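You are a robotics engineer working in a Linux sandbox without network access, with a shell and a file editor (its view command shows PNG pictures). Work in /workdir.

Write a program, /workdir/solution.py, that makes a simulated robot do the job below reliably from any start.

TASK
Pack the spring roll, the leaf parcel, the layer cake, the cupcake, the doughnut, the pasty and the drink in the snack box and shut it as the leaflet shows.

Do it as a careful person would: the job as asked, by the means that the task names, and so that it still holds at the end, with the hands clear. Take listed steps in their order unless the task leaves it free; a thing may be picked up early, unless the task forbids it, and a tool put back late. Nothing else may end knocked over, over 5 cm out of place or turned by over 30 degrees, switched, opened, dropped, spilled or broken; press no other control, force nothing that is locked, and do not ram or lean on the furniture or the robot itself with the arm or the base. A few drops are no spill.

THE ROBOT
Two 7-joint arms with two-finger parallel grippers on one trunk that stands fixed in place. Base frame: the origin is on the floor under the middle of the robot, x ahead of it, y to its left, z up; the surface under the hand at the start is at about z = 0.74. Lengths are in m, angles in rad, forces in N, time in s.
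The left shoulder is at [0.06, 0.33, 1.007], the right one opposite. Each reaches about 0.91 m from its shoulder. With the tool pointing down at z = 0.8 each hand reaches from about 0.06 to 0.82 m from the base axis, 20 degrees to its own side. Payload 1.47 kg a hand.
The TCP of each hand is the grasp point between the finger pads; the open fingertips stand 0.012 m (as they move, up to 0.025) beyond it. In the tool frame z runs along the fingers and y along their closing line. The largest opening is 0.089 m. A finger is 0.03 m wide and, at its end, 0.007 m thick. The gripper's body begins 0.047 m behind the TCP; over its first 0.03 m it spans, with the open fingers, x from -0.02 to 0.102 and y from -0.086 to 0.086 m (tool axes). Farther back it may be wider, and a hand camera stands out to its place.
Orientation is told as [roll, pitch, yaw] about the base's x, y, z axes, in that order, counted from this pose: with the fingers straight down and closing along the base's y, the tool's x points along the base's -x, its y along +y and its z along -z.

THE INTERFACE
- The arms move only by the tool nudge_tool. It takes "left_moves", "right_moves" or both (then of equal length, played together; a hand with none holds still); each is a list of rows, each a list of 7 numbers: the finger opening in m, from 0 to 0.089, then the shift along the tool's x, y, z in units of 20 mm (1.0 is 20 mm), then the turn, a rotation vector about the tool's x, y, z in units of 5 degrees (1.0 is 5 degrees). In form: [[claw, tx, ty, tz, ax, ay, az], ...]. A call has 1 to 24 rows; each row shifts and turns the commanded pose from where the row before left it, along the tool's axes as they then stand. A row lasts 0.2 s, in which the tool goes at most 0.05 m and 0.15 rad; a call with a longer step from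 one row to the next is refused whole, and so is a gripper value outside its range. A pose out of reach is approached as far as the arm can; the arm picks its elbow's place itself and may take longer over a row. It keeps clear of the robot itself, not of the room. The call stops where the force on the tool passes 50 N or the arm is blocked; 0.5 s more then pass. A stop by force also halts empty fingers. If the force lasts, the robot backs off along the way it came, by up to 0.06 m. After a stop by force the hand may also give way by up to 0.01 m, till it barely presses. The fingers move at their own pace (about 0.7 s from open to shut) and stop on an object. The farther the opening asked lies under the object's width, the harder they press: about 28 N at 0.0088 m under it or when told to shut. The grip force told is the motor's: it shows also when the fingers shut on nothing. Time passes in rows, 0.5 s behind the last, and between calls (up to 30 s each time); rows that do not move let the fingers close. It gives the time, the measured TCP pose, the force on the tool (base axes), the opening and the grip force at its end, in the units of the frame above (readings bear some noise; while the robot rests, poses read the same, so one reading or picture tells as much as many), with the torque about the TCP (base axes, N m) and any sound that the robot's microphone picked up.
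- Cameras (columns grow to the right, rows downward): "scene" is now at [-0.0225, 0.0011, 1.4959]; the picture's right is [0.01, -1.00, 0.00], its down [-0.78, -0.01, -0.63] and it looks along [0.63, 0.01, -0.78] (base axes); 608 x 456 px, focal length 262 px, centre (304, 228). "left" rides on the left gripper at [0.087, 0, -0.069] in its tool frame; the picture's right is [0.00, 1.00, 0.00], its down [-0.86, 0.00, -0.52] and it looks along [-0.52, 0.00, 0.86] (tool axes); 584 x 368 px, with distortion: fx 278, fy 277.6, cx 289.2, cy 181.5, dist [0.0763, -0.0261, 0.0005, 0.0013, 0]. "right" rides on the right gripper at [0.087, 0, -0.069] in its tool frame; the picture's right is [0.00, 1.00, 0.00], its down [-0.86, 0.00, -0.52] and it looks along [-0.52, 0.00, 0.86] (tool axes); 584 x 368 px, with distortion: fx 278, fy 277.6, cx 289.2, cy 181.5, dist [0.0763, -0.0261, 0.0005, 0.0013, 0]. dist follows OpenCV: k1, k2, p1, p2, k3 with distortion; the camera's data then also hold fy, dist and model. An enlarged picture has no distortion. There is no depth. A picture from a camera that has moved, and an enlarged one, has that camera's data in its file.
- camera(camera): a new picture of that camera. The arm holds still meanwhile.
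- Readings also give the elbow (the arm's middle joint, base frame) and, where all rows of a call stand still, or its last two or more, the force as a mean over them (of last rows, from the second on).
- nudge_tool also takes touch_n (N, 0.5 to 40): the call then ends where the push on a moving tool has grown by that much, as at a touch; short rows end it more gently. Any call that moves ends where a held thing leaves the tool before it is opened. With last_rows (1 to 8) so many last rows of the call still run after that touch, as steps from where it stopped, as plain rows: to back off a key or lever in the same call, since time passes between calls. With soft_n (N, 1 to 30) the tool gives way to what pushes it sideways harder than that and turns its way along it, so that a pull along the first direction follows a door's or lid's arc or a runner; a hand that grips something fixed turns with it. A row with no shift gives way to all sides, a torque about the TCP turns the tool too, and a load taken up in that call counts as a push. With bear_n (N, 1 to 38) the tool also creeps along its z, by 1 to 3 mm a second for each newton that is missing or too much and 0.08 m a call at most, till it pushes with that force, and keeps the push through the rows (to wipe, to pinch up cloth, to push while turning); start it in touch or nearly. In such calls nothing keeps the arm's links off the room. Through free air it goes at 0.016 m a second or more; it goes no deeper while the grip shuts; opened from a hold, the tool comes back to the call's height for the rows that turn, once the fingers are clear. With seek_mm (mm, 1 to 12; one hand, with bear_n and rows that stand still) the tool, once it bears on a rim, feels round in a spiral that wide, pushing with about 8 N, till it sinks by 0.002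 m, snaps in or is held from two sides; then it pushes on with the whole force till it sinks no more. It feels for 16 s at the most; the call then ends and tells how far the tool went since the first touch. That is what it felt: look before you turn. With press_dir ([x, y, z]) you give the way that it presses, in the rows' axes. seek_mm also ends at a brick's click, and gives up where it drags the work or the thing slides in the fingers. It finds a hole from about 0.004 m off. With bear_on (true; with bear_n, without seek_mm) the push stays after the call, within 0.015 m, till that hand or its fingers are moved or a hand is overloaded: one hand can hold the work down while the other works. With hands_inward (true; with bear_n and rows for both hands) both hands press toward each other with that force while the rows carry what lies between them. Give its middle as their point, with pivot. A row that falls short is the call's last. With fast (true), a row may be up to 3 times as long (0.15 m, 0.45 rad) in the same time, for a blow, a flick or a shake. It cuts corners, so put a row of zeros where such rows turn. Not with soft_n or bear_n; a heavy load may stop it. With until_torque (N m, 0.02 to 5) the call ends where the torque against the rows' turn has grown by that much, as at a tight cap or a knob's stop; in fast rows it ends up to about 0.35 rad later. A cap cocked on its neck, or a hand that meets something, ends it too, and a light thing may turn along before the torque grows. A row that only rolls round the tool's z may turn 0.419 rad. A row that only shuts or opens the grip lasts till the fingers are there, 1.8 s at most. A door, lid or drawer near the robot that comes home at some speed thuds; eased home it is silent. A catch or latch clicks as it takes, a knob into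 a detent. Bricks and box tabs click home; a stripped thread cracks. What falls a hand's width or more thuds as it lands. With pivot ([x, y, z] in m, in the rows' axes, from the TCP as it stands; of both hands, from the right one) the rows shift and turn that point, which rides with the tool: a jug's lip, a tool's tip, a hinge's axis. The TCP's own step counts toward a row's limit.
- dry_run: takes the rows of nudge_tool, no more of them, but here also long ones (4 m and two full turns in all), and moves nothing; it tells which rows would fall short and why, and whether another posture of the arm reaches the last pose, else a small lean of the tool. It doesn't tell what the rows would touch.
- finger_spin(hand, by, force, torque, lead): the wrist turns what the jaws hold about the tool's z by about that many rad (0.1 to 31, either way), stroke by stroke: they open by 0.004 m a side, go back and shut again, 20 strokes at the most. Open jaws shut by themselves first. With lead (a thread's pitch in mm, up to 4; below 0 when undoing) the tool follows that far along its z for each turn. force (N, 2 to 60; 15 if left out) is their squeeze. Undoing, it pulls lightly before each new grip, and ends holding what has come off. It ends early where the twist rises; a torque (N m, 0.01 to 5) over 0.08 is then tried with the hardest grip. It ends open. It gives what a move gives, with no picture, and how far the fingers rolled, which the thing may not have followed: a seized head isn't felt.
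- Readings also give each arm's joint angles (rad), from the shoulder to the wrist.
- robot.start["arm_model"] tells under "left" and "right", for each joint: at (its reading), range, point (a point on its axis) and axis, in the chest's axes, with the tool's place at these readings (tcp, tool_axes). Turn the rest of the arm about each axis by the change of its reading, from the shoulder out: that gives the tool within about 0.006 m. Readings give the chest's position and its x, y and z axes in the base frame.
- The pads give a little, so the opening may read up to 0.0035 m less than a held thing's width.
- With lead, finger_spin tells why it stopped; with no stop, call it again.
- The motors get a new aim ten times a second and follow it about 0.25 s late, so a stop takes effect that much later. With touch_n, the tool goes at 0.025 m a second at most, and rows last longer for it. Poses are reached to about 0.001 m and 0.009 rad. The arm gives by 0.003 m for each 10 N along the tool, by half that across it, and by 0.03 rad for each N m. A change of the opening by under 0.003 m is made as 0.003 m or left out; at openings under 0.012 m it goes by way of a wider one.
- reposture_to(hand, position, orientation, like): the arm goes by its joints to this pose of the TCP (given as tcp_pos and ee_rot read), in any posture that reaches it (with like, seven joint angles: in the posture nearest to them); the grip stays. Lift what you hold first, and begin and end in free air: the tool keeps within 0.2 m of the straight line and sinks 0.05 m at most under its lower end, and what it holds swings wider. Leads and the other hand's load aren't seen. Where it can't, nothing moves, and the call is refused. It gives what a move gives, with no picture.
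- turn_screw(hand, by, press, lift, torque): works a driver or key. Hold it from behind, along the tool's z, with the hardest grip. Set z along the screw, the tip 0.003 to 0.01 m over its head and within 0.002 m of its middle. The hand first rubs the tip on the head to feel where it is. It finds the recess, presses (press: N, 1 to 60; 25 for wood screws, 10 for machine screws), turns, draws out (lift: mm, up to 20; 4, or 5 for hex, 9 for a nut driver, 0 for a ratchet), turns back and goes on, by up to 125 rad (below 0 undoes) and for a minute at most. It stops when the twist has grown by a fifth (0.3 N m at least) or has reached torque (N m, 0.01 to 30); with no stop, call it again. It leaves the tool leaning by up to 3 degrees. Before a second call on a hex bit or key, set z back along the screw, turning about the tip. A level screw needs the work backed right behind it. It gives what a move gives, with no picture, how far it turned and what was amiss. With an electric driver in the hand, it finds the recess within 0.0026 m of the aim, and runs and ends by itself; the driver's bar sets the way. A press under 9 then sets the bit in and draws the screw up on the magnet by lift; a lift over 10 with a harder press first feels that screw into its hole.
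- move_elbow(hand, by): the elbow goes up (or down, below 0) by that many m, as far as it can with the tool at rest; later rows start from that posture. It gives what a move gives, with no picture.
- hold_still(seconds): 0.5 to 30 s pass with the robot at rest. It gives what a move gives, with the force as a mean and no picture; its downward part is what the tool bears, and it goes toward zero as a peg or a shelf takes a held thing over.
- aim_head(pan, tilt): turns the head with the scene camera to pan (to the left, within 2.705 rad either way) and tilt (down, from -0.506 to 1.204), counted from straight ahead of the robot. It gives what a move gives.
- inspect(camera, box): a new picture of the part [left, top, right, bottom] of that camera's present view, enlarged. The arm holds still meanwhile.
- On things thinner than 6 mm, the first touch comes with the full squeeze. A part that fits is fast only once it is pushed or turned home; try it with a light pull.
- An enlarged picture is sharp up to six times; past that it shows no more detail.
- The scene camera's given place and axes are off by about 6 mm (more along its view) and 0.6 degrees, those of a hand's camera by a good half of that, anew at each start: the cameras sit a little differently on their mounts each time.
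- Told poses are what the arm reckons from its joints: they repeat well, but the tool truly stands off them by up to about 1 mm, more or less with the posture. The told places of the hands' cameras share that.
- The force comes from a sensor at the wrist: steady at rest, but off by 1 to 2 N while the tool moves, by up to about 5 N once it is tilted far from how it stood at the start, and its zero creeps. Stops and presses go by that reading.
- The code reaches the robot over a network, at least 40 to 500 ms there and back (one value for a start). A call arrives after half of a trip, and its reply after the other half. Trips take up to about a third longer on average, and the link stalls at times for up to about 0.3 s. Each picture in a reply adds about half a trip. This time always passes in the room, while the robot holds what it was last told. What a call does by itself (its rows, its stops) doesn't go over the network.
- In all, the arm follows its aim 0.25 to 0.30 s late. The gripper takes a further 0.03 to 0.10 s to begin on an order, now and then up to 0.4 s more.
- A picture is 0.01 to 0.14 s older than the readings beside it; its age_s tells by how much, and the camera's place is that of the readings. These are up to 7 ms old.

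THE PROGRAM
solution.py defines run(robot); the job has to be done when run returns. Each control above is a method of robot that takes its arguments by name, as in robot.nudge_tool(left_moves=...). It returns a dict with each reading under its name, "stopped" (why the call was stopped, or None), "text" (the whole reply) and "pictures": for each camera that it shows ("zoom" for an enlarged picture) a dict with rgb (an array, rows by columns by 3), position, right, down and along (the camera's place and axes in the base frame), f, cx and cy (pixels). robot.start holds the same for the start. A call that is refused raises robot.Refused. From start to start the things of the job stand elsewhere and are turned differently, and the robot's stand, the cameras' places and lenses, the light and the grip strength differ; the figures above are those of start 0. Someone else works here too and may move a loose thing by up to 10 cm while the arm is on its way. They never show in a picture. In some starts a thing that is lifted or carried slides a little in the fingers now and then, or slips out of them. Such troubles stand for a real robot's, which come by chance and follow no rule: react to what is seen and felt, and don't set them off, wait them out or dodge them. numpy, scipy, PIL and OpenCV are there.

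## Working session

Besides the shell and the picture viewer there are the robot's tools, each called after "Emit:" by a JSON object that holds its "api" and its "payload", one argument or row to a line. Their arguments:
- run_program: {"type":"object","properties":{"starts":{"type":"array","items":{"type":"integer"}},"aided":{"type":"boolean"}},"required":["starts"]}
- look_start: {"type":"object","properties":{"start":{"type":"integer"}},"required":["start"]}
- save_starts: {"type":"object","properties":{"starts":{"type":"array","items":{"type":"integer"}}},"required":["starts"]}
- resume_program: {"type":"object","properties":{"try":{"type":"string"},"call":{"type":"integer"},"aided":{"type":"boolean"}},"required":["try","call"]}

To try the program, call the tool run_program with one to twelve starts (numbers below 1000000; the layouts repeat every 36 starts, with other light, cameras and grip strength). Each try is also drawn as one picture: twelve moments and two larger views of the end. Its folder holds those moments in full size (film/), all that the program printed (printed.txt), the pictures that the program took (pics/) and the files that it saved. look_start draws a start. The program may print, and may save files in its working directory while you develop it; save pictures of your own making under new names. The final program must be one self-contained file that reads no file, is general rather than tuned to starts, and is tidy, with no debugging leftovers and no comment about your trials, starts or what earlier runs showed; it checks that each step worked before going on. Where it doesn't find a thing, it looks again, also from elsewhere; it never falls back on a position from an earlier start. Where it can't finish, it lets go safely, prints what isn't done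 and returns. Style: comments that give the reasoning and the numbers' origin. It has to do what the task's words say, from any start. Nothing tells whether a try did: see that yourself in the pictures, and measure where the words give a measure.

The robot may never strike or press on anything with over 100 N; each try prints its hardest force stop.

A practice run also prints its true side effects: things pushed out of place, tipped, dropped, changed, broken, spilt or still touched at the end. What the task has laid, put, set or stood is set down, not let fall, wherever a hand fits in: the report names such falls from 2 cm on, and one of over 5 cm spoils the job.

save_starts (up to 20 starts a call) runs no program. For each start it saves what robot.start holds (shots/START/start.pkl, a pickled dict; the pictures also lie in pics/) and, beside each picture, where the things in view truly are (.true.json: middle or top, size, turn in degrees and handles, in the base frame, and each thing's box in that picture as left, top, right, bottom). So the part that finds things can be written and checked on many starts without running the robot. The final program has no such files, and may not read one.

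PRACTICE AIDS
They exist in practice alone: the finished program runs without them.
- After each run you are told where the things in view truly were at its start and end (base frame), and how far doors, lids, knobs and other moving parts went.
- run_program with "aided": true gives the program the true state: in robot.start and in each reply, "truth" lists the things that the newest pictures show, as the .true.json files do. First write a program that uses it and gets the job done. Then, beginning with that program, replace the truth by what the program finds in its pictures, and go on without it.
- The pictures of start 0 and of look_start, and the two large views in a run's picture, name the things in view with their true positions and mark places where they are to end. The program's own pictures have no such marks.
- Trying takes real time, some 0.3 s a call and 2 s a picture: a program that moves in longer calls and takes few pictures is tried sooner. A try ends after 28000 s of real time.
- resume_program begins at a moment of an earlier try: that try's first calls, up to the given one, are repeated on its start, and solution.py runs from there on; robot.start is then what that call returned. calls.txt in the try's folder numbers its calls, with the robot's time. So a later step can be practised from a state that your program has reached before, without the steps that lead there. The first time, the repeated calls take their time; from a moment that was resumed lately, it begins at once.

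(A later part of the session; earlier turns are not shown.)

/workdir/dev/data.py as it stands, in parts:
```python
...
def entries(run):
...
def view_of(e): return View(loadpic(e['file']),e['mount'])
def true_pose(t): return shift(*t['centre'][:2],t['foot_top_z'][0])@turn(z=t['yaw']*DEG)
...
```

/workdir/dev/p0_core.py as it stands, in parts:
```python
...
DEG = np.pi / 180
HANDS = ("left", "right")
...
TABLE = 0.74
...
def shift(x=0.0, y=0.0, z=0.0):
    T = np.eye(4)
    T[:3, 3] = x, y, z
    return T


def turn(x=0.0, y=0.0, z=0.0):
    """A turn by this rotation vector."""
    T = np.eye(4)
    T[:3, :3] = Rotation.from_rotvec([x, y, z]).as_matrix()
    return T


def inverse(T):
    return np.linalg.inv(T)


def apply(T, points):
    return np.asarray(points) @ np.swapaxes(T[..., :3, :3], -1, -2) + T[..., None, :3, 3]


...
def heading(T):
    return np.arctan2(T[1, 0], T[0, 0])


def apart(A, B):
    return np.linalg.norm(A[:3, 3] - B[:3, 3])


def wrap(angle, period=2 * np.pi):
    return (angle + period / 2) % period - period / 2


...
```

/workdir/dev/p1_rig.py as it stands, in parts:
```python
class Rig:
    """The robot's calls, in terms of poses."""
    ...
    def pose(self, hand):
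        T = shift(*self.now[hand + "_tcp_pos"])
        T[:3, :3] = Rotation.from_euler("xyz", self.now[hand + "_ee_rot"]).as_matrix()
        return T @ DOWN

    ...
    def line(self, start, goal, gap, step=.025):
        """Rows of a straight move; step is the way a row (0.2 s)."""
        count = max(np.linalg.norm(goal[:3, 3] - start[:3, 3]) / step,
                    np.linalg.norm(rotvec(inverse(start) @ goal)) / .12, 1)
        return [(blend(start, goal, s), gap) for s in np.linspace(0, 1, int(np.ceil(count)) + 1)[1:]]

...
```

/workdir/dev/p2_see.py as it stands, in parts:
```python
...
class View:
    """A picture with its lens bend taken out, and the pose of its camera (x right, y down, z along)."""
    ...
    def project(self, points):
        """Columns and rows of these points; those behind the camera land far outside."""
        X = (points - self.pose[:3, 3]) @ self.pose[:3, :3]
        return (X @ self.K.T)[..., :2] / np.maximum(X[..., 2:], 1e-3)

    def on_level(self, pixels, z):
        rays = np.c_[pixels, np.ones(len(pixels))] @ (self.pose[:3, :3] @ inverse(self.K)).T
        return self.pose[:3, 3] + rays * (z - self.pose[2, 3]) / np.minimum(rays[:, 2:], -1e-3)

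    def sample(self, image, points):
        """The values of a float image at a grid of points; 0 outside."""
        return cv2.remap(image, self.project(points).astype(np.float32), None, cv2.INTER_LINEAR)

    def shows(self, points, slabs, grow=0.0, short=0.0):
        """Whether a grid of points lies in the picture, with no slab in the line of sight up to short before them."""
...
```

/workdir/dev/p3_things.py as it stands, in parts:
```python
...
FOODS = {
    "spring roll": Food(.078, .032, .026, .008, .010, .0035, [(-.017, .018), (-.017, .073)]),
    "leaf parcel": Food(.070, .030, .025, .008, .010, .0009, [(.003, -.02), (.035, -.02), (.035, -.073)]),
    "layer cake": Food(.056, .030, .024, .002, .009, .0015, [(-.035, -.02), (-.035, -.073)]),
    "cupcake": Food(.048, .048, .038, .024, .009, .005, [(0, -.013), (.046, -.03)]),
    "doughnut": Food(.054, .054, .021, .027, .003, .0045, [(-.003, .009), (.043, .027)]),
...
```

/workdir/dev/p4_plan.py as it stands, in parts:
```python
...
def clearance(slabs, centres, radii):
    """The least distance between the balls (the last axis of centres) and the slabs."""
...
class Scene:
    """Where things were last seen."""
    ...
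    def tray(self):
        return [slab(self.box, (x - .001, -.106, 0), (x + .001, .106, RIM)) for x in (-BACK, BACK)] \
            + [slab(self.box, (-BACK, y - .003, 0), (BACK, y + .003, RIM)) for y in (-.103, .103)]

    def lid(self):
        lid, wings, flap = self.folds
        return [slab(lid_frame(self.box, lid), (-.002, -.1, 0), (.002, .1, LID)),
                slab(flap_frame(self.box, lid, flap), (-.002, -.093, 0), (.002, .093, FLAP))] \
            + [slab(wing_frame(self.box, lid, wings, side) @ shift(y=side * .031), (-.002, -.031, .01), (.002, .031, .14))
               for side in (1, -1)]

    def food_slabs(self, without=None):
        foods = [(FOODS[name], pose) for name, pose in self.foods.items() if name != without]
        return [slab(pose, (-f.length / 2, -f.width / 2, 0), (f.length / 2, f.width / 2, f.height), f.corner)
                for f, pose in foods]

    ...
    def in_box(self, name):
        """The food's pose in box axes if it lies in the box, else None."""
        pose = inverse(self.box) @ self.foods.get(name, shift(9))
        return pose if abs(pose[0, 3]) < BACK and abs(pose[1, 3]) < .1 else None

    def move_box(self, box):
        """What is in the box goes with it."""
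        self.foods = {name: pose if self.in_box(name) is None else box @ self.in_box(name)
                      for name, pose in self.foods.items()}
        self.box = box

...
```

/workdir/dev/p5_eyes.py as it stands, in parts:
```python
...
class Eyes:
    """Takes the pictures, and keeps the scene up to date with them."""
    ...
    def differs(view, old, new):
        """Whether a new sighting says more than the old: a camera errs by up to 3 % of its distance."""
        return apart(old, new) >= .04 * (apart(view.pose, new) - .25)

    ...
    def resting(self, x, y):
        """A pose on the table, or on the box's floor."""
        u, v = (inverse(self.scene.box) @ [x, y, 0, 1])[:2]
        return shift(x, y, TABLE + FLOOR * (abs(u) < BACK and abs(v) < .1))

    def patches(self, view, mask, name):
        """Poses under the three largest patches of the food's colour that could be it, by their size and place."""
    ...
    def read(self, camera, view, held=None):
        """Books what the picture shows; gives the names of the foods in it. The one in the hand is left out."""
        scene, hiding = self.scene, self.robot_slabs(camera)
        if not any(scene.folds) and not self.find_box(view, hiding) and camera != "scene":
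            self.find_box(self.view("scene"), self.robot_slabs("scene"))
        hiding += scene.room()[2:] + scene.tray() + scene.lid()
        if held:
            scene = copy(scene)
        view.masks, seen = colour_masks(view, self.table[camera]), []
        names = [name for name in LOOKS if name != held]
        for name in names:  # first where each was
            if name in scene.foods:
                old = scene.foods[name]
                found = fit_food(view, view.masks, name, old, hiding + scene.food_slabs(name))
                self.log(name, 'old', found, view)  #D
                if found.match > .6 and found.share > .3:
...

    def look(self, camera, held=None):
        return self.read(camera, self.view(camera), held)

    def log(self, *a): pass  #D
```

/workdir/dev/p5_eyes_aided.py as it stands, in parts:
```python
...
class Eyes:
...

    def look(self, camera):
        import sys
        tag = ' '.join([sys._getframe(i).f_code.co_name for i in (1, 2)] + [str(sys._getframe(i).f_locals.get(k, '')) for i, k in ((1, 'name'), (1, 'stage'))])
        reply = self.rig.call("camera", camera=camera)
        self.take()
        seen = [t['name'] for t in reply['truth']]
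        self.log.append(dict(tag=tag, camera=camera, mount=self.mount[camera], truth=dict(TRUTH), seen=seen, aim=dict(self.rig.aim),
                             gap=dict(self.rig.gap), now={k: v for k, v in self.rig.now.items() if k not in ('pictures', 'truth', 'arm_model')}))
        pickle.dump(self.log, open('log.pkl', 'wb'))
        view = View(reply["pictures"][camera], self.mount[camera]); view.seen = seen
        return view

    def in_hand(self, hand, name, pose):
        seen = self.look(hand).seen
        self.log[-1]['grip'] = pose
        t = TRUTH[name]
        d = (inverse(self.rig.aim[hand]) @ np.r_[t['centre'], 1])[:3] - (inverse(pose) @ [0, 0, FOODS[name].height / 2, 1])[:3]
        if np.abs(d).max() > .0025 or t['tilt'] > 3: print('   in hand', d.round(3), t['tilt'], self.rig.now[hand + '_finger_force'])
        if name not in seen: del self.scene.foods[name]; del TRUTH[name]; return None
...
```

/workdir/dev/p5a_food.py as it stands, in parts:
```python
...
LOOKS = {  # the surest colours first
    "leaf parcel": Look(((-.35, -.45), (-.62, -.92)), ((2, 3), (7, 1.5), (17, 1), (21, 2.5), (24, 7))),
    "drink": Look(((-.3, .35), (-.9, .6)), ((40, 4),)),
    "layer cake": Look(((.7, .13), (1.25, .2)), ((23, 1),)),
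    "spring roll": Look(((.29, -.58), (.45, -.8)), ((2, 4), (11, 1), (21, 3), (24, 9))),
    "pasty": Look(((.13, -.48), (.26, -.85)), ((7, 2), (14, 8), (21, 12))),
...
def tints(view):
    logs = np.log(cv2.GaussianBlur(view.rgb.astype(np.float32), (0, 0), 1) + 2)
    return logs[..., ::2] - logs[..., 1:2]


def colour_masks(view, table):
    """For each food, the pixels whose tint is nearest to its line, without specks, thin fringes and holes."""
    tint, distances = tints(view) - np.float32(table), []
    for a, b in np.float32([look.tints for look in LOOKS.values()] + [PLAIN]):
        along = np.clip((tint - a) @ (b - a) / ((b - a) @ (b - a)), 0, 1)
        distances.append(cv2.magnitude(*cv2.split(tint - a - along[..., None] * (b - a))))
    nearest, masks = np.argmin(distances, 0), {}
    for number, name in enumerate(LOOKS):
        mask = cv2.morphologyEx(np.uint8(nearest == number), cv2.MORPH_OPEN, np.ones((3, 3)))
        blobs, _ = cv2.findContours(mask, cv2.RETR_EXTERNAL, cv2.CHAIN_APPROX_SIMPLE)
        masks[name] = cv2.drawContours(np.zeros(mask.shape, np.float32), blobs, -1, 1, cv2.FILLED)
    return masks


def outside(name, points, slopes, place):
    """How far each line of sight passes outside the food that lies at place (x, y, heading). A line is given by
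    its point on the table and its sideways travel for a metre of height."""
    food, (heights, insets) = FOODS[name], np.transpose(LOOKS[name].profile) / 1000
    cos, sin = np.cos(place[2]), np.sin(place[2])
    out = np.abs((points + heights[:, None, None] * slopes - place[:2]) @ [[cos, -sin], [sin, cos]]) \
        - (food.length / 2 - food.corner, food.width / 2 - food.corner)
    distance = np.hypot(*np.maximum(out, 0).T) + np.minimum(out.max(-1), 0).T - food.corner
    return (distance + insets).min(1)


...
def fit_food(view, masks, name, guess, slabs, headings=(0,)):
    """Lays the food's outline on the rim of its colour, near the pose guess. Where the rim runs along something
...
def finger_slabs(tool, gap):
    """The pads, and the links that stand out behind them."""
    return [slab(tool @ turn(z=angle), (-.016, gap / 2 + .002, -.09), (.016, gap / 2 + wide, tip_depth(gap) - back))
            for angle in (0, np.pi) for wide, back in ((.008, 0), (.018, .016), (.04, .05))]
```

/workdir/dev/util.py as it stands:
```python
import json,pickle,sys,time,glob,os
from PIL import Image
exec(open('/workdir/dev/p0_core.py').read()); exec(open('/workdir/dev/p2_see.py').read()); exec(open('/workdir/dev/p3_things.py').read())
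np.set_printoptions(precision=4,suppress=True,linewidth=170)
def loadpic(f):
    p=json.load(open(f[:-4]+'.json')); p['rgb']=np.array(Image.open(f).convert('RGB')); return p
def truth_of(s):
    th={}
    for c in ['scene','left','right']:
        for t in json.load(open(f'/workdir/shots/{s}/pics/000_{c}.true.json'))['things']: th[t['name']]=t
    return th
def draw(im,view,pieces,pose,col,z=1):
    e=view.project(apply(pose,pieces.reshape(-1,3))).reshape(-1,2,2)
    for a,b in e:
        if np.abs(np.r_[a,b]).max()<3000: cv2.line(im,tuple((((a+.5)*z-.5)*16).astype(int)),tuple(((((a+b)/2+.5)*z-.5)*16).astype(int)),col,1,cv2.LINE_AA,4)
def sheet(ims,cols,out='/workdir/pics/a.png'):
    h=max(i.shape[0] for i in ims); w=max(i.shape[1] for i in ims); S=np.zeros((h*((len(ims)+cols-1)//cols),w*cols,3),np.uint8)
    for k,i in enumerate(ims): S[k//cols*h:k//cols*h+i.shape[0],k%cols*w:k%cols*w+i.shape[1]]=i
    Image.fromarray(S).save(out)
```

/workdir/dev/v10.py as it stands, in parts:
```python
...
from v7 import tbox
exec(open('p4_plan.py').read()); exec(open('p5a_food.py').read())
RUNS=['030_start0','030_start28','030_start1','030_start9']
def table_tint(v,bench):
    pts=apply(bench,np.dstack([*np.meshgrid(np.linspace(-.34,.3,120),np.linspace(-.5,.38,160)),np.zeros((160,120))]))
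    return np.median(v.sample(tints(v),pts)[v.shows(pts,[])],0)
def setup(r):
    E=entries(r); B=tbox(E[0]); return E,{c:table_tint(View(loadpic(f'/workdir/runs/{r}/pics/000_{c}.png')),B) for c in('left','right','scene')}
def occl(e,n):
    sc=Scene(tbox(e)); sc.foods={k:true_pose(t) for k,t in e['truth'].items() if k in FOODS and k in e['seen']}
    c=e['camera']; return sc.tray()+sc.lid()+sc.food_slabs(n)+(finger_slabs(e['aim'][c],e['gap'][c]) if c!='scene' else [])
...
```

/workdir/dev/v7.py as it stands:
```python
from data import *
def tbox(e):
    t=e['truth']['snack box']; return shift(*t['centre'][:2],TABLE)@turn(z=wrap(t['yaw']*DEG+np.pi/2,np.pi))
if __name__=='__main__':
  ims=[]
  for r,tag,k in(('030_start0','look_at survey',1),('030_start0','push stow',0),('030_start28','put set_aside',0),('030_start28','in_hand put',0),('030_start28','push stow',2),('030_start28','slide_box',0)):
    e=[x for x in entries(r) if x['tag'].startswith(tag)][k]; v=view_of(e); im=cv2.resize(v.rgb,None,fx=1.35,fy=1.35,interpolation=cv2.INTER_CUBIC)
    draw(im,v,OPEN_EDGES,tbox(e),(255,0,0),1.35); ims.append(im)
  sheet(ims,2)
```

```bash
cd /workdir/dev; cat > v19.py <<'E'
from util import *
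rows=pickle.load(open('rows.pkl','rb'))
print('false, match>.45:')
for r in rows:
    if not r[6]<.025 and r[4]>.5 and r[5]>.3: print(r[:4],'%.2f %.2f %.3f'%r[4:7],r[7])
for far in (0,1):
  for n in FOODS:
    X=np.array([r[4:7] for r in rows if r[1]==n and r[3]==far and r[6]<.025 and r[5]>.55]); print(far,n,len(X),np.percentile(X[:,0],[0,10,25,50]).round(2))
E
python3 v19.py
```

```text
false, match>.45:
(0, 'cupcake', 'new', np.False_) 0.66 0.86 0.316 [-0.15 -0.  ]
(0, 'cupcake', 'new', np.False_) 0.66 0.86 0.316 [-0.15 -0.  ]
(1, 'doughnut', 'new', np.False_) 0.71 0.38 nan [ 0.05 -0.21]
(1, 'doughnut', 'new', np.False_) 0.70 0.39 nan [ 0.05 -0.21]
(9, 'cupcake', 'new', np.False_) 0.78 0.75 0.340 [-0.16 -0.  ]
(9, 'cupcake', 'old', np.False_) 0.78 0.75 0.340 [-0.16 -0.  ]
(16, 'doughnut', 'new', np.True_) 0.63 0.34 0.485 [ 0.08 -0.29]
(23, 'cupcake', 'new', np.False_) 0.77 0.75 0.358 [-0.17  0.04]
(23, 'cupcake', 'new', np.False_) 0.77 0.75 0.358 [-0.17  0.04]
(26, 'doughnut', 'new', np.True_) 0.64 0.48 0.030 [0.15 0.15]
(26, 'cupcake', 'new', np.False_) 0.65 0.89 0.395 [-0.14 -0.14]
(26, 'cupcake', 'new', np.False_) 0.65 0.89 0.395 [-0.14 -0.14]
(27, 'leaf parcel', 'new', np.True_) 0.93 0.83 0.029 [ 0.17 -0.26]
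0 spring roll 70 [0.6  0.88 0.93 0.94]
0 leaf parcel 59 [0.91 0.92 0.93 0.94]
0 layer cake 52 [0.15 0.89 0.91 0.92]
0 cupcake 88 [0.85 0.87 0.89 0.9 ]
0 doughnut 78 [0.89 0.92 0.94 0.95]
0 pasty 78 [0.81 0.84 0.85 0.88]
0 drink 74 [0.87 0.88 0.9  0.91]
1 spring roll 55 [0.57 0.65 0.71 0.76]
1 leaf parcel 44 [0.84 0.87 0.88 0.91]
1 layer cake 40 [0.78 0.82 0.85 0.87]
1 cupcake 54 [0.78 0.82 0.86 0.89]
1 doughnut 43 [0.74 0.83 0.88 0.92]
1 pasty 53 [0.41 0.5  0.64 0.73]
1 drink 46 [0.85 0.88 0.9  0.91]
```

```bash
cd /workdir/dev; cat > v20.py <<'E'
from v10 import *
exec(open('p1_rig.py').read()); exec(open('p5_eyes.py').read())
COL=np.array([(0,255,0),(0,0,255),(255,0,0),(255,160,0),(255,255,0),(255,0,255),(0,255,255)])
def paint(v,M):
    o=v.rgb.copy()//2
    for c,m in zip(COL,M.values()): o[m>.5]=c
    return o
if __name__=='__main__':
  ims=[]
  for n in (0,9,23,26):
    th=truth_of(n); c=th['snack box']['centre']; B=shift(*c[:2],TABLE)
    for cam in('right',):
        v=View(loadpic(f'/workdir/shots/{n}/pics/000_{cam}.png')); M=colour_masks(v,table_tint(v,B)); x,y=v.project(np.array([th['layer cake']['centre']]))[0]
        A=np.array([[4,0,150-4*x],[0,4,150-4*y]]); ims+=[cv2.warpAffine(i,A,(300,300),flags=cv2.INTER_CUBIC) for i in (v.rgb,paint(v,M))]
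  sheet(ims,4)
E
python3 v20.py
```

```text
(no output)
```

View /workdir/pics/a.png

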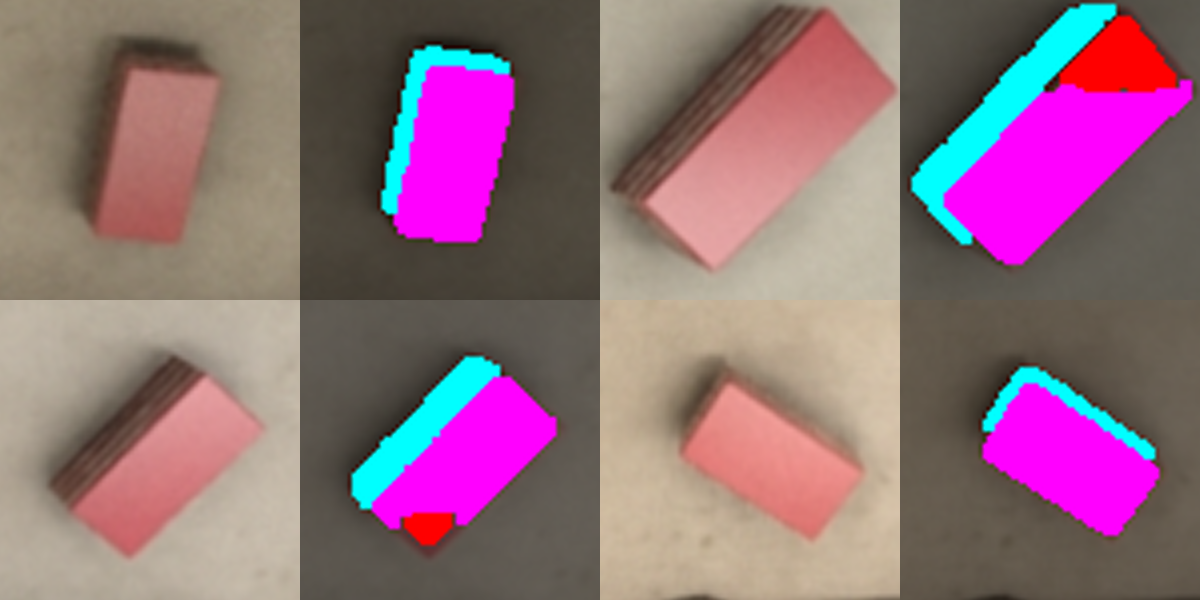

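```bash
cd /workdir/dev; cat > v21.py <<'E'
from v20 import *
im=np.full((500,1000,3),255,np.uint8)
def put(T,col):
    for a,b in T: cv2.circle(im,(int(100+a*600),int(300-b*600)),1,col,-1)
rng=np.random.default_rng(0)
def pts(v,W,t,n):
    P=true_pose(t)
    if n=='layer cake': L=np.c_[rng.uniform(-.024,.024,25),rng.uniform(-.011,.011,25),[.024]*25]
    else: a=rng.uniform(0,7,25); r=.015*np.sqrt(rng.uniform(0,1,25)); L=np.c_[r*np.cos(a),r*np.sin(a),[.032]*25]
    return apply(P,L)[None]
A=[];Bq=[]
for s in range(36):
    th=truth_of(s); c=th['snack box']['centre']; B=shift(*c[:2],TABLE); sc=Scene(B)
    for cam in HANDS:
        v=View(loadpic(f'/workdir/shots/{s}/pics/000_{cam}.png')); W=table_tint(v,B); T=tints(v)-W
        names=[t['name'] for t in json.load(open(f'/workdir/shots/{s}/pics/000_{cam}.true.json'))['things']]
        for n,L in(('layer cake',A),('cupcake',Bq)):
            if n in names:
                X=pts(v,W,th[n],n); ok=v.shows(X,sc.tray()+sc.lid(),grow=.01); L+=list(v.sample(T,X)[ok])
for r in RUNS:
    E,W=setup(r)
    for e in E[:75:2]:
        if e['camera']=='scene': continue
        v=view_of(e); T=tints(v)-W[e['camera']]
        for n,L in(('layer cake',A),('cupcake',Bq)):
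            if n in e['seen']:
                X=pts(v,W,e['truth'][n],n); ok=v.shows(X,occl(e,n),grow=.005); L+=list(v.sample(T,X)[ok][:10])
put(A,(255,0,0)); put(Bq,(0,0,255))
for x in np.arange(0,1.5,.1): cv2.line(im,(int(100+x*600),295),(int(100+x*600),305),(0,0,0)); cv2.putText(im,'%.1f'%x,(int(90+x*600),490),0,.4,(0,0,0))
for y in np.arange(-.3,.5,.1): cv2.putText(im,'%.1f'%y,(0,int(303-y*600)),0,.4,(0,0,0))
Image.fromarray(im).save('/workdir/pics/a.png')
E
python3 v21.py
```

```text
(no output)
```

View /workdir/pics/a.png

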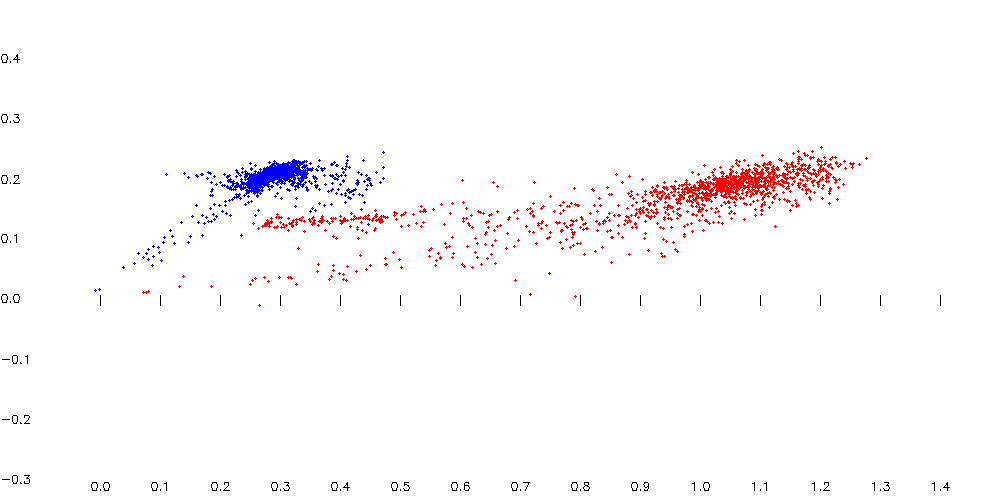

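```bash
cd /workdir/dev; python3 - <<'E'
s=open('p5a_food.py').read()
old=s[s.index("    nearest, masks = np.argmin"):s.index("    for number, name in enumerate(LOOKS):")]
new='''    nearest, masks = np.argmin(distances, 0), {}
    # Glare pales the cake's top to the cupcake's pink, but the cupcake has 0.7 of blue to its red, the cake under 0.4.
    cake, cupcake = (list(LOOKS).index(name) for name in ("layer cake", "cupcake"))
    _, pink = cv2.connectedComponents(cv2.morphologyEx(np.uint8(nearest == cupcake), cv2.MORPH_OPEN, np.ones((3, 3))))
    red, blue = (np.bincount(pink.ravel(), part.ravel()) for part in cv2.split(tint))
    nearest[(pink > 0) & (blue < .45 * red)[pink]] = cake
'''
s=s.replace(old,new); open('p5a_food.py','w').write(s)
s=open('p5_eyes.py').read()
old=s[s.index("        if held:\n"):s.index("    def look(self")]
new='''        masks, seen, strays = colour_masks(view, self.table[camera]), [], []
        for name in LOOKS:
            food, old, slabs = FOODS[name], scene.foods.get(name), hiding + scene.food_slabs(name)
            if old is not None:
                found = fit_food(view, masks, name, old, slabs)
                self.log(name, 'old', found, view)  #D
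                if found.match > .6 and found.share > .3:
                    seen.append(name)
                    if self.differs(view, old, found.pose):
                        scene.foods[name] = found.pose
                    continue
            for guess in self.patches(view, masks[name], name):
                if old is None or apart(old, guess) < .14:  # no one moves it by more than 0.1
                    turns = np.arange(4) * 45 * DEG if food.length > food.width else [0]
                    strays.append((name, fit_food(view, masks, name, guess, slabs, turns)))
                    self.log(name, 'new', strays[-1][1], view)  #D
        # Near by, a food matches its outline by 0.8 or more; the head's camera blurs it, down to 0.6.
        for name, found in sorted(strays, key=lambda stray: -stray[1].match):
            others = [block for other, block in zip(scene.foods, scene.food_slabs()) if other in seen]
            if found.match > (.6 if camera == "scene" else .75) and found.share > .55 and name not in seen \\
                    and clearance(others, found.pose[None, :3, 3], 0) > .008:
                scene.foods[name] = found.pose
                seen.append(name)
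        return seen

'''
s=s.replace(old,new); open('p5_eyes.py','w').write(s)
E
python3 v18.py "range(36)" | grep -E "MISS|\?| [0-9]{3}| [2-9][0-9][ /]"; python3 v19.py
```

```text
2 box [ 3. -3.] spr 7/1 lea 3/1 lay 8/0 cup 4 MISS-doug MISS-past dri 2 6.9s
3 box [-0.  1.] spr 1/0 lea 3/1 MISS-laye cup 2 dou 2 pas 1/0 dri 2 6.8s
9 box [ 1. -4.] spr 4/11 lea 1/0 lay 1/0 MISS-cupc dou 6 pas 2/2 6.4s
11 box [-5. -2.] spr 5/0 lay 3/1 cup 2 dou 6 MISS-drin 6.3s
12 box [ 5. -2.] MISS-spri lea 1/0 lay 4/6 cup 1 dou 3 pas 3/1 7.0s
14 box [6. 0.] spr 2/8 MISS-laye cup 1 dou 1 pas 2/0 dri 7 6.0s
16 box [-2.  1.] lea 1/0 lay 3/0 MISS-cupc dou 7 pas 2/1 dri 3 6.1s
18 box [-1. -1.] spr 0/2 lea 1/1 lay 4/1 cup 3 MISS-doug pas 1/0 6.8s
21 box [ 1. -1.] spr 2/0 lay 8/1 cup 4 MISS-doug pas 2/3 dri 2 6.0s
24 box [-0.  7.] spr 2/5 MISS-leaf lay 1/0 cup 1 dou 2 dri 2 5.8s
28 box [ 5. -3.] lea 2/1 lay 4/11 cup 2 dou 1 MISS-past dri 4 5.6s
29 box [1. 1.] spr 4/1 lea 1/0 lay 4/1 cup 2 MISS-doug dri 2 6.0s
31 box [-5. -2.] spr 2/0 MISS-leaf lay 7/1 cup 6 pas 1/0 dri 1 6.1s
32 box [3. 1.] spr 1/0 lea 2/0 MISS-laye cup 6 dou 5 pas 3/0 dri 4 6.2s
false, match>.45:
(1, 'doughnut', 'new', np.False_) 0.71 0.38 nan [ 0.05 -0.21]
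(1, 'doughnut', 'new', np.False_) 0.70 0.39 nan [ 0.05 -0.21]
(5, 'doughnut', 'new', np.True_) 0.61 0.31 0.406 [-0.02 -0.19]
(16, 'doughnut', 'new', np.True_) 0.61 0.50 0.485 [ 0.08 -0.29]
(18, 'doughnut', 'new', np.True_) 0.62 0.30 0.375 [ 0.   -0.17]
(26, 'doughnut', 'new', np.True_) 0.64 0.48 0.030 [0.15 0.15]
(27, 'leaf parcel', 'new', np.True_) 0.93 0.83 0.029 [ 0.17 -0.26]
0 spring roll 70 [0.6  0.88 0.93 0.94]
0 leaf parcel 59 [0.91 0.92 0.93 0.94]
0 layer cake 67 [0.15 0.89 0.9  0.92]
0 cupcake 88 [0.85 0.87 0.89 0.9 ]
0 doughnut 78 [0.89 0.92 0.94 0.95]
0 pasty 78 [0.81 0.84 0.85 0.88]
0 drink 74 [0.87 0.88 0.9  0.91]
1 spring roll 55 [0.57 0.65 0.71 0.76]
1 leaf parcel 44 [0.84 0.87 0.88 0.91]
1 layer cake 44 [0.78 0.82 0.85 0.87]
1 cupcake 54 [0.78 0.82 0.86 0.89]
1 doughnut 43 [0.74 0.83 0.88 0.92]
1 pasty 53 [0.41 0.5  0.64 0.73]
1 drink 46 [0.85 0.88 0.9  0.91]
```

```bash
cd /workdir/dev; python3 - <<'E'
s=open('p5_eyes.py').read()
s=s.replace('''        # Near by, a food matches its outline by 0.8 or more; the head's camera blurs it, down to 0.6.
''','''        # A food matches its outline by 0.8 or more, unless it is far off; reflections and shadows by 0.65 at most.
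''')
s=s.replace('''            if found.match > (.6 if camera == "scene" else .75) and found.share > .55 and name not in seen \\
                    and clearance(others, found.pose[None, :3, 3], 0) > .008:''','''            if found.match > .7 and found.share > .55 and name not in seen and clearance(others, found.pose[None, :3, 3], 0) > .008:''')
s=s.replace('''        for name in LOOKS:
            food, old''','''        for name in (name for name in LOOKS if name != held):
            food, old''')
s=s.replace('''    def look(self, camera, held=None):
        return self.read(camera, self.view(camera), held)
''','''    def look(self, camera):
        return self.read(camera, self.view(camera))

    def sag(self, hand, name, pose):
        """How far the food has slid down in the fingers; None if it has left them. pose: the tool's, in its axes."""
        view, held, drops = self.view(hand), self.rig.aim[hand] @ inverse(pose), np.arange(16) * .002
        masks, fingers = colour_masks(view, self.table[hand]), finger_slabs(self.rig.aim[hand], self.rig.gap[hand])
        matches = [fit_food(view, masks, name, shift(z=-drop) @ held, fingers, ()).match for drop in drops]
        self.matches = matches  #D
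        drop = drops[np.argmax(matches)]
        if max(matches) < .5 or drop > FOODS[name].height - FOODS[name].tips:
            del self.scene.foods[name]
            self.read(hand, view)
            return None
        self.scene.foods[name] = shift(z=-drop) @ held
        self.read(hand, view, name)
        return drop
''')
open('p5_eyes.py','w').write(s)
E
cat > v22.py <<'E'
# replay
from v10 import *
exec(open('p1_rig.py').read()); exec(open('p5_eyes.py').read())
LF=pickle.load(open('/workdir/dev/leaflets.pkl','rb'))
class R:
    class Refused(Exception): pass
    def __init__(s,n): s.start=pickle.load(open(f'/workdir/shots/{n}/start.pkl','rb')); s.pic=None
    def camera(s,camera):
        if camera=='scene' and s.e['camera']!='scene': print('[asked scene]',s.e['tag']); return s.start
        return dict(pictures={camera:loadpic(s.e['file'])})
def prep(r):
    n=int(r.split('start')[1]); rb=R(n); rig=Rig(rb); E=Eyes(rig); c=truth_of(n)['snack box']['centre']; E.scene.leaflet=shift(*c[:2],TABLE)@LF[n]
    return rb,rig,E
def load(rb,rig,e):
    rb.e=e; rig.now={**rig.now,**e['now']}; rig.aim=e['aim']; rig.gap=e['gap']
def flat(t,box):
    P=shift(*t['centre'][:2],TABLE)@turn(z=t['yaw']*DEG); return P
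if __name__=='__main__':
  rng=np.random.default_rng(0)
  for r in sys.argv[1:]:
    rb,rig,E=prep(r); L=entries(r); sc=E.scene
    for i,e in enumerate(L[:110]):
        if 'fold_wings' in e['tag']: break
        load(rb,rig,e); out=''
        if 'grip' in e:
            name=e['tag'].split()[2]+(' '+e['tag'].split()[3] if e['tag'].split()[2] in('spring','leaf','layer') else '')
            sc.foods.setdefault(name,np.eye(4)); t=e['truth'].get(name)
            d=E.sag(e['camera'],name,e['grip'])
            tr=(e['aim'][e['camera']]@inverse(e['grip']))[2,3]-t['foot_top_z'][0] if t else np.nan
            if d is None or abs(d-tr)>.003 or max(E.matches)<.75: print(r[4:],i,e['tag'],'sag',d,'true %.3f'%tr,'match %.2f'%max(E.matches))
            continue
        # what the program would know by itself
        tag=e['tag'].split()
        if tag[0] in('put','push'):
            name=' '.join(tag[2:]); sc.foods[name]=E.resting(*np.add(e['truth'][name]['centre'][:2],rng.uniform(-.003,.003,2)))@turn(z=e['truth'][name]['yaw']*DEG)
        if tag[0]=='slide_box' and apart(sc.box,tbox(e))>.02: sc.move_box(tbox(e)@shift(*rng.uniform(-.003,.003,2)))
        seen=E.look(e['camera']); B=tbox(e)
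        eb=apart(B,sc.box)
        if eb>.0035 or abs(heading(inverse(B)@sc.box))>1.5*DEG: out+=' box %.0f/%.1f'%(eb*1e3,heading(inverse(B)@sc.box)/DEG)
        for n in seen:
            if n not in e['seen']: out+=' GHOST '+n; continue
            t=e['truth'][n]; er=np.linalg.norm(sc.foods[n][:2,3]-t['centre'][:2]); ey=abs(wrap(heading(sc.foods[n])/DEG-t['yaw'],180)) if FOODS[n].length>FOODS[n].width else 0
            tgt=n in e['tag']
            if er>(.003 if tgt or sc.in_box(n) is not None else .012) or ey>(4 if tgt else 12): out+=' %s %.0f/%.0f'%(n.upper() if tgt else n[:4],er*1e3,ey)
        for n in FOODS:
            if n in e['tag'] and n not in seen: out+=' NOTSEEN'
        if out: print(r[4:],i,e['tag'][:34],'|',out)
E
(python3 v22.py 030_start28 030_start0 > /tmp/a.txt 2>&1 & python3 v22.py 030_start1 030_start9 > /tmp/b.txt 2>&1; wait); cat /tmp/a.txt /tmp/b.txt | cut -c1-150
```

```text
start28 0 look_at survey   |  box 6/-0.1
start28 1 look_at survey   |  box 6/-0.1
start28 2 survey run   |  box 6/-0.1
start28 3 search survey   |  box 6/-0.1
start28 4 look_at search   |  box 6/-0.1
start28 23 pick pack layer cake 1 |  LAYER CAKE 22/0
start28 33 push stow layer cake  |  leaf 12/1
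start28 36 pick pack cupcake 2 |  NOTSEEN
start28 37 in_hand pick cupcake  sag None true 0.000 match 0.00
start28 39 put pack cupcake  |  leaf 6/2
start28 40 push stow cupcake  |  spri 4/1 NOTSEEN
start28 52 put pack doughnut  |  leaf 4/2
start28 53 push stow doughnut  |  DOUGHNUT 4/0
start28 56 pick pack pasty 2 |  PASTY 1/4
start28 57 in_hand pick pasty  sag None true 0.000 match 0.78
start28 65 put pack pasty  |  PASTY 7/1 doug 5/0
start28 77 put pack drink  |  leaf 3/2 laye 3/4 spri 4/1 past 12/5
start28 78 slide_box run   |  spri 3/1 past 13/12 doug 4/0
start28 79 slide_box run   |  leaf 4/1 past 14/13 cupc 4/0
start0 0 look_at survey   |  box 4/0.1
start0 1 look_at survey   |  box 4/0.1
start0 2 survey run   |  box 4/0.1
start0 6 in_hand pick layer cake  sag 0.004 true 0.000 match 0.87
start0 40 pick pack cupcake 2 |  NOTSEEN
start0 41 in_hand pick cupcake  sag None true 0.001 match 0.00
start0 43 put pack cupcake  |  leaf 4/1
start0 44 pick pack doughnut 0 |  leaf 38/88 cupc 5/0
start0 47 in_hand pick doughnut  sag None true 0.032 match 0.87
start0 48 in_hand put doughnut  sag None true 0.095 match 0.38
start0 49 pick pack doughnut 0 |  leaf 38/88
start1 1 look_at survey   |  drin 15/0
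start1 2 survey run   |  drin 15/0
start1 3 search survey   |  drin 15/0
start1 16 in_hand put pasty  sag 0.002 true 0.000 match 0.75
start1 34 push stow layer cake  |  leaf 4/1
start1 37 pick pack cupcake 2 |  NOTSEEN
start1 38 in_hand pick cupcake  sag None true 0.001 match 0.00
start1 45 in_hand put doughnut  sag 0.0 true 0.003 match 0.92
start1 99 in_hand put doughnut  sag None true 0.095 match 0.05
start1 109 in_hand pick doughnut  sag None true 0.030 match 0.47
start9 0 look_at survey   |  box 4/0.5
start9 1 look_at survey   |  box 4/0.5
start9 2 survey run   |  box 4/0.5
start9 3 search survey   |  box 4/0.5
start9 4 look_at search   |  box 4/0.5
```

```bash
cd /workdir/dev; cat > v23.py <<'E'
from v20 import *
ims=[]; cache={}
for a in sys.argv[1:]:
    r,i=a.split(':'); r=r if '_' in r else '030_start'+r
    if r not in cache: cache[r]=setup(r)
    E,W=cache[r]; e=E[int(i)]; v=view_of(e); M=colour_masks(v,W[e['camera']])
    im=np.hstack([v.rgb,paint(v,M)]); im=cv2.resize(im,None,fx=.68,fy=.68,interpolation=cv2.INTER_AREA); cv2.putText(im,a+' '+e['tag'],(3,12),0,.45,(255,255,0)); ims.append(im)
sheet(ims,2)
E
python3 v23.py 28:23 28:36 28:40 28:57 28:33 0:44 28:77 28:65
```

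```text
(no output)
```

View /workdir/pics/a.png

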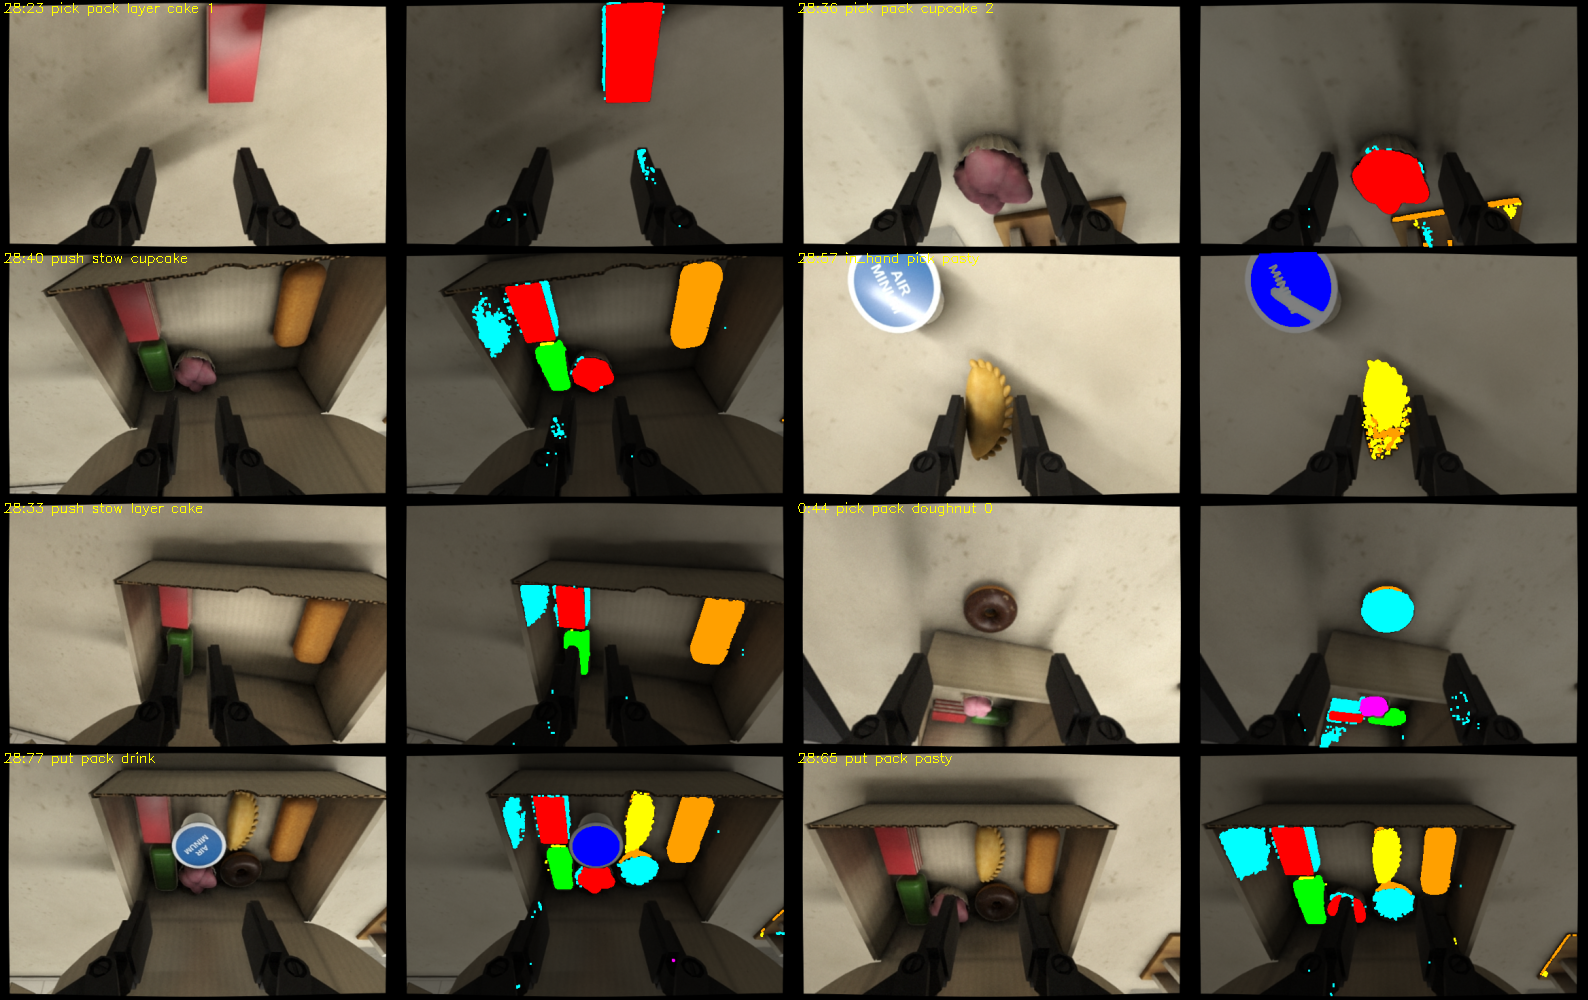

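```bash
cd /workdir/dev; cat > v24.py <<'E'
from v20 import *
def blobs(v,W,truth):
    tint=tints(v)-np.float32(W); D=[]
    for a, b in np.float32([look.tints for look in LOOKS.values()] + [PLAIN]):
        along = np.clip((tint - a) @ (b - a) / ((b - a) @ (b - a)), 0, 1); D.append(cv2.magnitude(*cv2.split(tint - a - along[..., None] * (b - a))))
    n,L,st,c=cv2.connectedComponentsWithStats(cv2.morphologyEx(np.uint8(np.argmin(D,0)==5),cv2.MORPH_OPEN,np.ones((3,3))))
    for i in range(1,n):
        p=v.on_level(c[i:i+1],TABLE+.026)[0]
        if st[i,4]*np.sum((p-v.pose[:3,3])**2)/278**2<1.5e-4: continue
        for k in('layer cake','cupcake'):
            if k in truth and np.linalg.norm(p[:2]-truth[k]['centre'][:2])<.03: out.append((k=='cupcake',*tint[L==i].mean(0),v.rgb[L==i][:,0].mean(),np.percentile(v.rgb[...,0],75),v.K[0,0]<270))
out=[]
for s in range(36):
    th=truth_of(s); B=shift(*th['snack box']['centre'][:2],TABLE)
    for cam in HANDS+('scene',):
        v=View(loadpic(f'/workdir/shots/{s}/pics/000_{cam}.png')); blobs(v,table_tint(v,B),th)
for r in RUNS:
    E,W=setup(r)
    for e in E[:80]: blobs(view_of(e),W[e['camera']],{k:t for k,t in e['truth'].items() if k in e['seen'] and t.get('foot_top_z',[0])[0]<.75})
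X=np.array(out); im=np.full((500,1400,3),255,np.uint8)
for k,r,b,R,ref,far in X:
    col=(0,0,255) if k else (255,0,0)
    cv2.circle(im,(int(50+b/r*500),int(480-R*1.8)),3,col,1 if far else -1); cv2.circle(im,(int(750+b/r*500),int(480-R/ref*300)),3,col,1 if far else -1)
for x in np.arange(0,1.1,.1):
    for o in(40,740): cv2.putText(im,'%.1f'%x,(int(o+x*500),495),0,.4,(0,0,0))
for y in range(0,260,25): cv2.putText(im,str(y),(0,int(483-y*1.8)),0,.4,(0,0,0))
for y in np.arange(0,1.6,.1): cv2.putText(im,'%.1f'%y,(700,int(483-y*300)),0,.4,(0,0,0))
Image.fromarray(im).save('/workdir/pics/a.png')
E
python3 v24.py
```

```text
(no output)
```

View /workdir/pics/a.png

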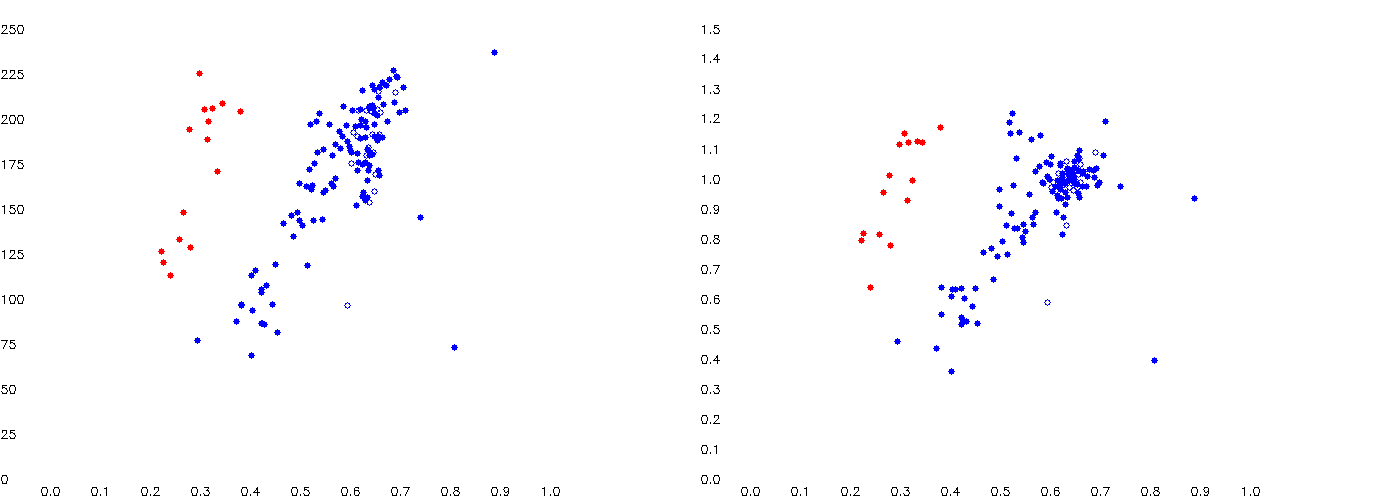

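```bash
cd /workdir/dev; cat v11.py; python3 - <<'E'
s=open('p5a_food.py').read()
old=s[s.index("    # Glare pales"):s.index("def outside(")]
new='''    # Glare pales the cake's top to the cupcake's pink. Yet at a like brightness it has only half the blue to its red.
    cake, cupcake = (list(LOOKS).index(name) for name in ("layer cake", "cupcake"))
    _, pink = cv2.connectedComponents(cv2.morphologyEx(np.uint8(nearest == cupcake), cv2.MORPH_OPEN, np.ones((3, 3))))
    border = tint[..., 0] * (.18 + view.rgb[..., 0] / 800)
    nearest[(pink > 0) & (np.bincount(pink.ravel(), (tint[..., 1] - border).ravel()) < 0)[pink]] = cake
    for number, name in enumerate(LOOKS):
        mask = cv2.morphologyEx(np.uint8(nearest == number), cv2.MORPH_OPEN, np.ones((3, 3)))
        masks[name] = np.zeros(mask.shape, np.float32)
        for blob in cv2.findContours(mask, cv2.RETR_EXTERNAL, cv2.CHAIN_APPROX_SIMPLE)[0]:
            cv2.fillConvexPoly(masks[name], cv2.convexHull(blob), 1)
    return masks


'''
s=s.replace(old,new); open('p5a_food.py','w').write(s)
E
python3 v10.py; python3 v11.py
```

```text
import pickle,numpy as np
np.set_printoptions(precision=1,suppress=True,linewidth=170)
R=pickle.load(open('rows.pkl','rb'))
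for lo,hi in((0,.16),(.16,.28),(.28,.6),(.6,2)):
    print('dist',lo,hi)
    for n in sorted({r['n'] for r in R}):
        X=[r for r in R if r['n']==n and lo<=r['dist']<hi and r['share']>.5]
        if not X: continue
        g=lambda k:np.array([r[k] for r in X]); er=np.linalg.norm(g('d'),axis=1)
        print('  %-12s %3d'%(n,len(X)),'match %.2f %.2f %.2f'%tuple(np.percentile(g('match'),[0,10,50])),'err',np.percentile(er,[50,90,100]),'rad %.1f'%np.median(g('rad')),'loc',np.median(g('loc'),0),'yaw',np.percentile(abs(g('yaw')),[50,90,100]) if n[0] in 'slp' else '')
1899 68.77303409576416
dist 0 0.16
  cupcake        9 match 0.81 0.82 0.85 err [3.1 3.9 4.3] rad 1.4 loc [0.8 2.6] yaw 
  doughnut      47 match 0.93 0.93 0.96 err [1.  1.7 2.3] rad 0.3 loc [-0.7 -0.1] yaw 
  drink          5 match 0.93 0.94 0.95 err [1.  1.2 1.2] rad -0.2 loc [-0.5 -0.5] yaw 
  layer cake    40 match 0.01 0.81 0.89 err [ 1.2  3.1 63.8] rad 0.2 loc [ 0.3 -0.6] yaw [ 0.9  3.5 11.2]
  leaf parcel   13 match 0.80 0.81 0.93 err [1.3 2.5 3.1] rad -0.8 loc [-0.7 -0.3] yaw [0.3 1.3 1.5]
  pasty         12 match 0.78 0.80 0.83 err [2.3 3.4 3.8] rad 0.2 loc [ 0.2 -2.2] yaw [ 1.   3.1 11.8]
  spring roll   14 match 0.90 0.91 0.94 err [1.4 2.  2. ] rad -0.7 loc [0.7 0.6] yaw [0.6 1.3 2.7]
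dist 0.16 0.28
  cupcake       14 match 0.82 0.84 0.88 err [2.1 2.3 2.8] rad 1.3 loc [1.5 1.1] yaw 
  doughnut      36 match 0.91 0.91 0.92 err [0.8 1.7 2.5] rad -0.0 loc [ 0.  -0.1] yaw 
  drink         10 match 0.92 0.92 0.94 err [0.9 1.3 1.6] rad -0.0 loc [ 0.4 -0.4] yaw 
  layer cake    59 match 0.81 0.87 0.90 err [1.  1.8 2.4] rad 0.5 loc [ 0.5 -0.3] yaw [0.4 1.5 4. ]
  leaf parcel   35 match 0.83 0.89 0.92 err [1.2 3.6 5. ] rad 0.4 loc [0.1 0. ] yaw [0.6 2.1 4.4]
  pasty         16 match 0.79 0.83 0.86 err [2.1 2.5 4.2] rad 0.5 loc [ 0.3 -1.7] yaw [ 0.9  5.2 12.2]
  spring roll   52 match 0.86 0.89 0.92 err [1.5 2.5 4.1] rad -0.2 loc [0.3 0.4] yaw [0.7 1.6 2.3]
dist 0.28 0.6
  cupcake       12 match 0.89 0.89 0.92 err [1.9 2.9 3.4] rad 1.1 loc [ 1.  -0.6] yaw 
  doughnut      14 match 0.91 0.93 0.96 err [0.6 2.3 3.2] rad -0.2 loc [ 0.5 -0. ] yaw 
  drink         24 match 0.80 0.89 0.93 err [2.1 3.8 9.1] rad -0.6 loc [-1.  -0.3] yaw 
  layer cake    14 match 0.77 0.79 0.86 err [1.8 3.4 4.6] rad -1.5 loc [ 1.6 -0.1] yaw [1.  2.1 5.3]
  leaf parcel   12 match 0.86 0.88 0.93 err [1.5 3.6 4.4] rad -1.0 loc [0.3 0.5] yaw [0.6 1.7 4.3]
  pasty         10 match 0.84 0.84 0.86 err [1.8 2.9 3.3] rad -0.8 loc [ 0.3 -1.2] yaw [ 2.2  6.  10.6]
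  spring roll    7 match 0.90 0.91 0.93 err [1.8 3.9 5.8] rad -0.6 loc [0.4 0.4] yaw [0.4 0.7 1. ]
dist 0.6 2
  cupcake        4 match 0.82 0.82 0.82 err [ 9.2 15.6 16. ] rad 7.3 loc [ 4.1 -7.8] yaw 
  doughnut       5 match 0.78 0.81 0.92 err [6.5 7.7 8.3] rad -5.3 loc [-2.6  3.8] yaw 
  drink          5 match 0.86 0.87 0.87 err [ 5.8 13.1 13.1] rad 3.2 loc [0.2 3.7] yaw 
  layer cake     7 match 0.85 0.86 0.87 err [ 5.4 11.4 11.5] rad 3.1 loc [-3.7  0.6] yaw [3.6 5.3 6.3]
  leaf parcel    6 match 0.87 0.87 0.89 err [5.7 8.5 8.5] rad 4.6 loc [2.5 1.4] yaw [0.8 1.  1.1]
  pasty          4 match 0.69 0.69 0.72 err [10.9 11.8 12.1] rad 3.6 loc [2.3 3.9] yaw [1.8 2.7 3. ]
  spring roll    4 match 0.70 0.70 0.75 err [10.  10.7 10.7] rad 6.1 loc [ 8.9 -3.2] yaw [7.5 9.5 9.6]
```

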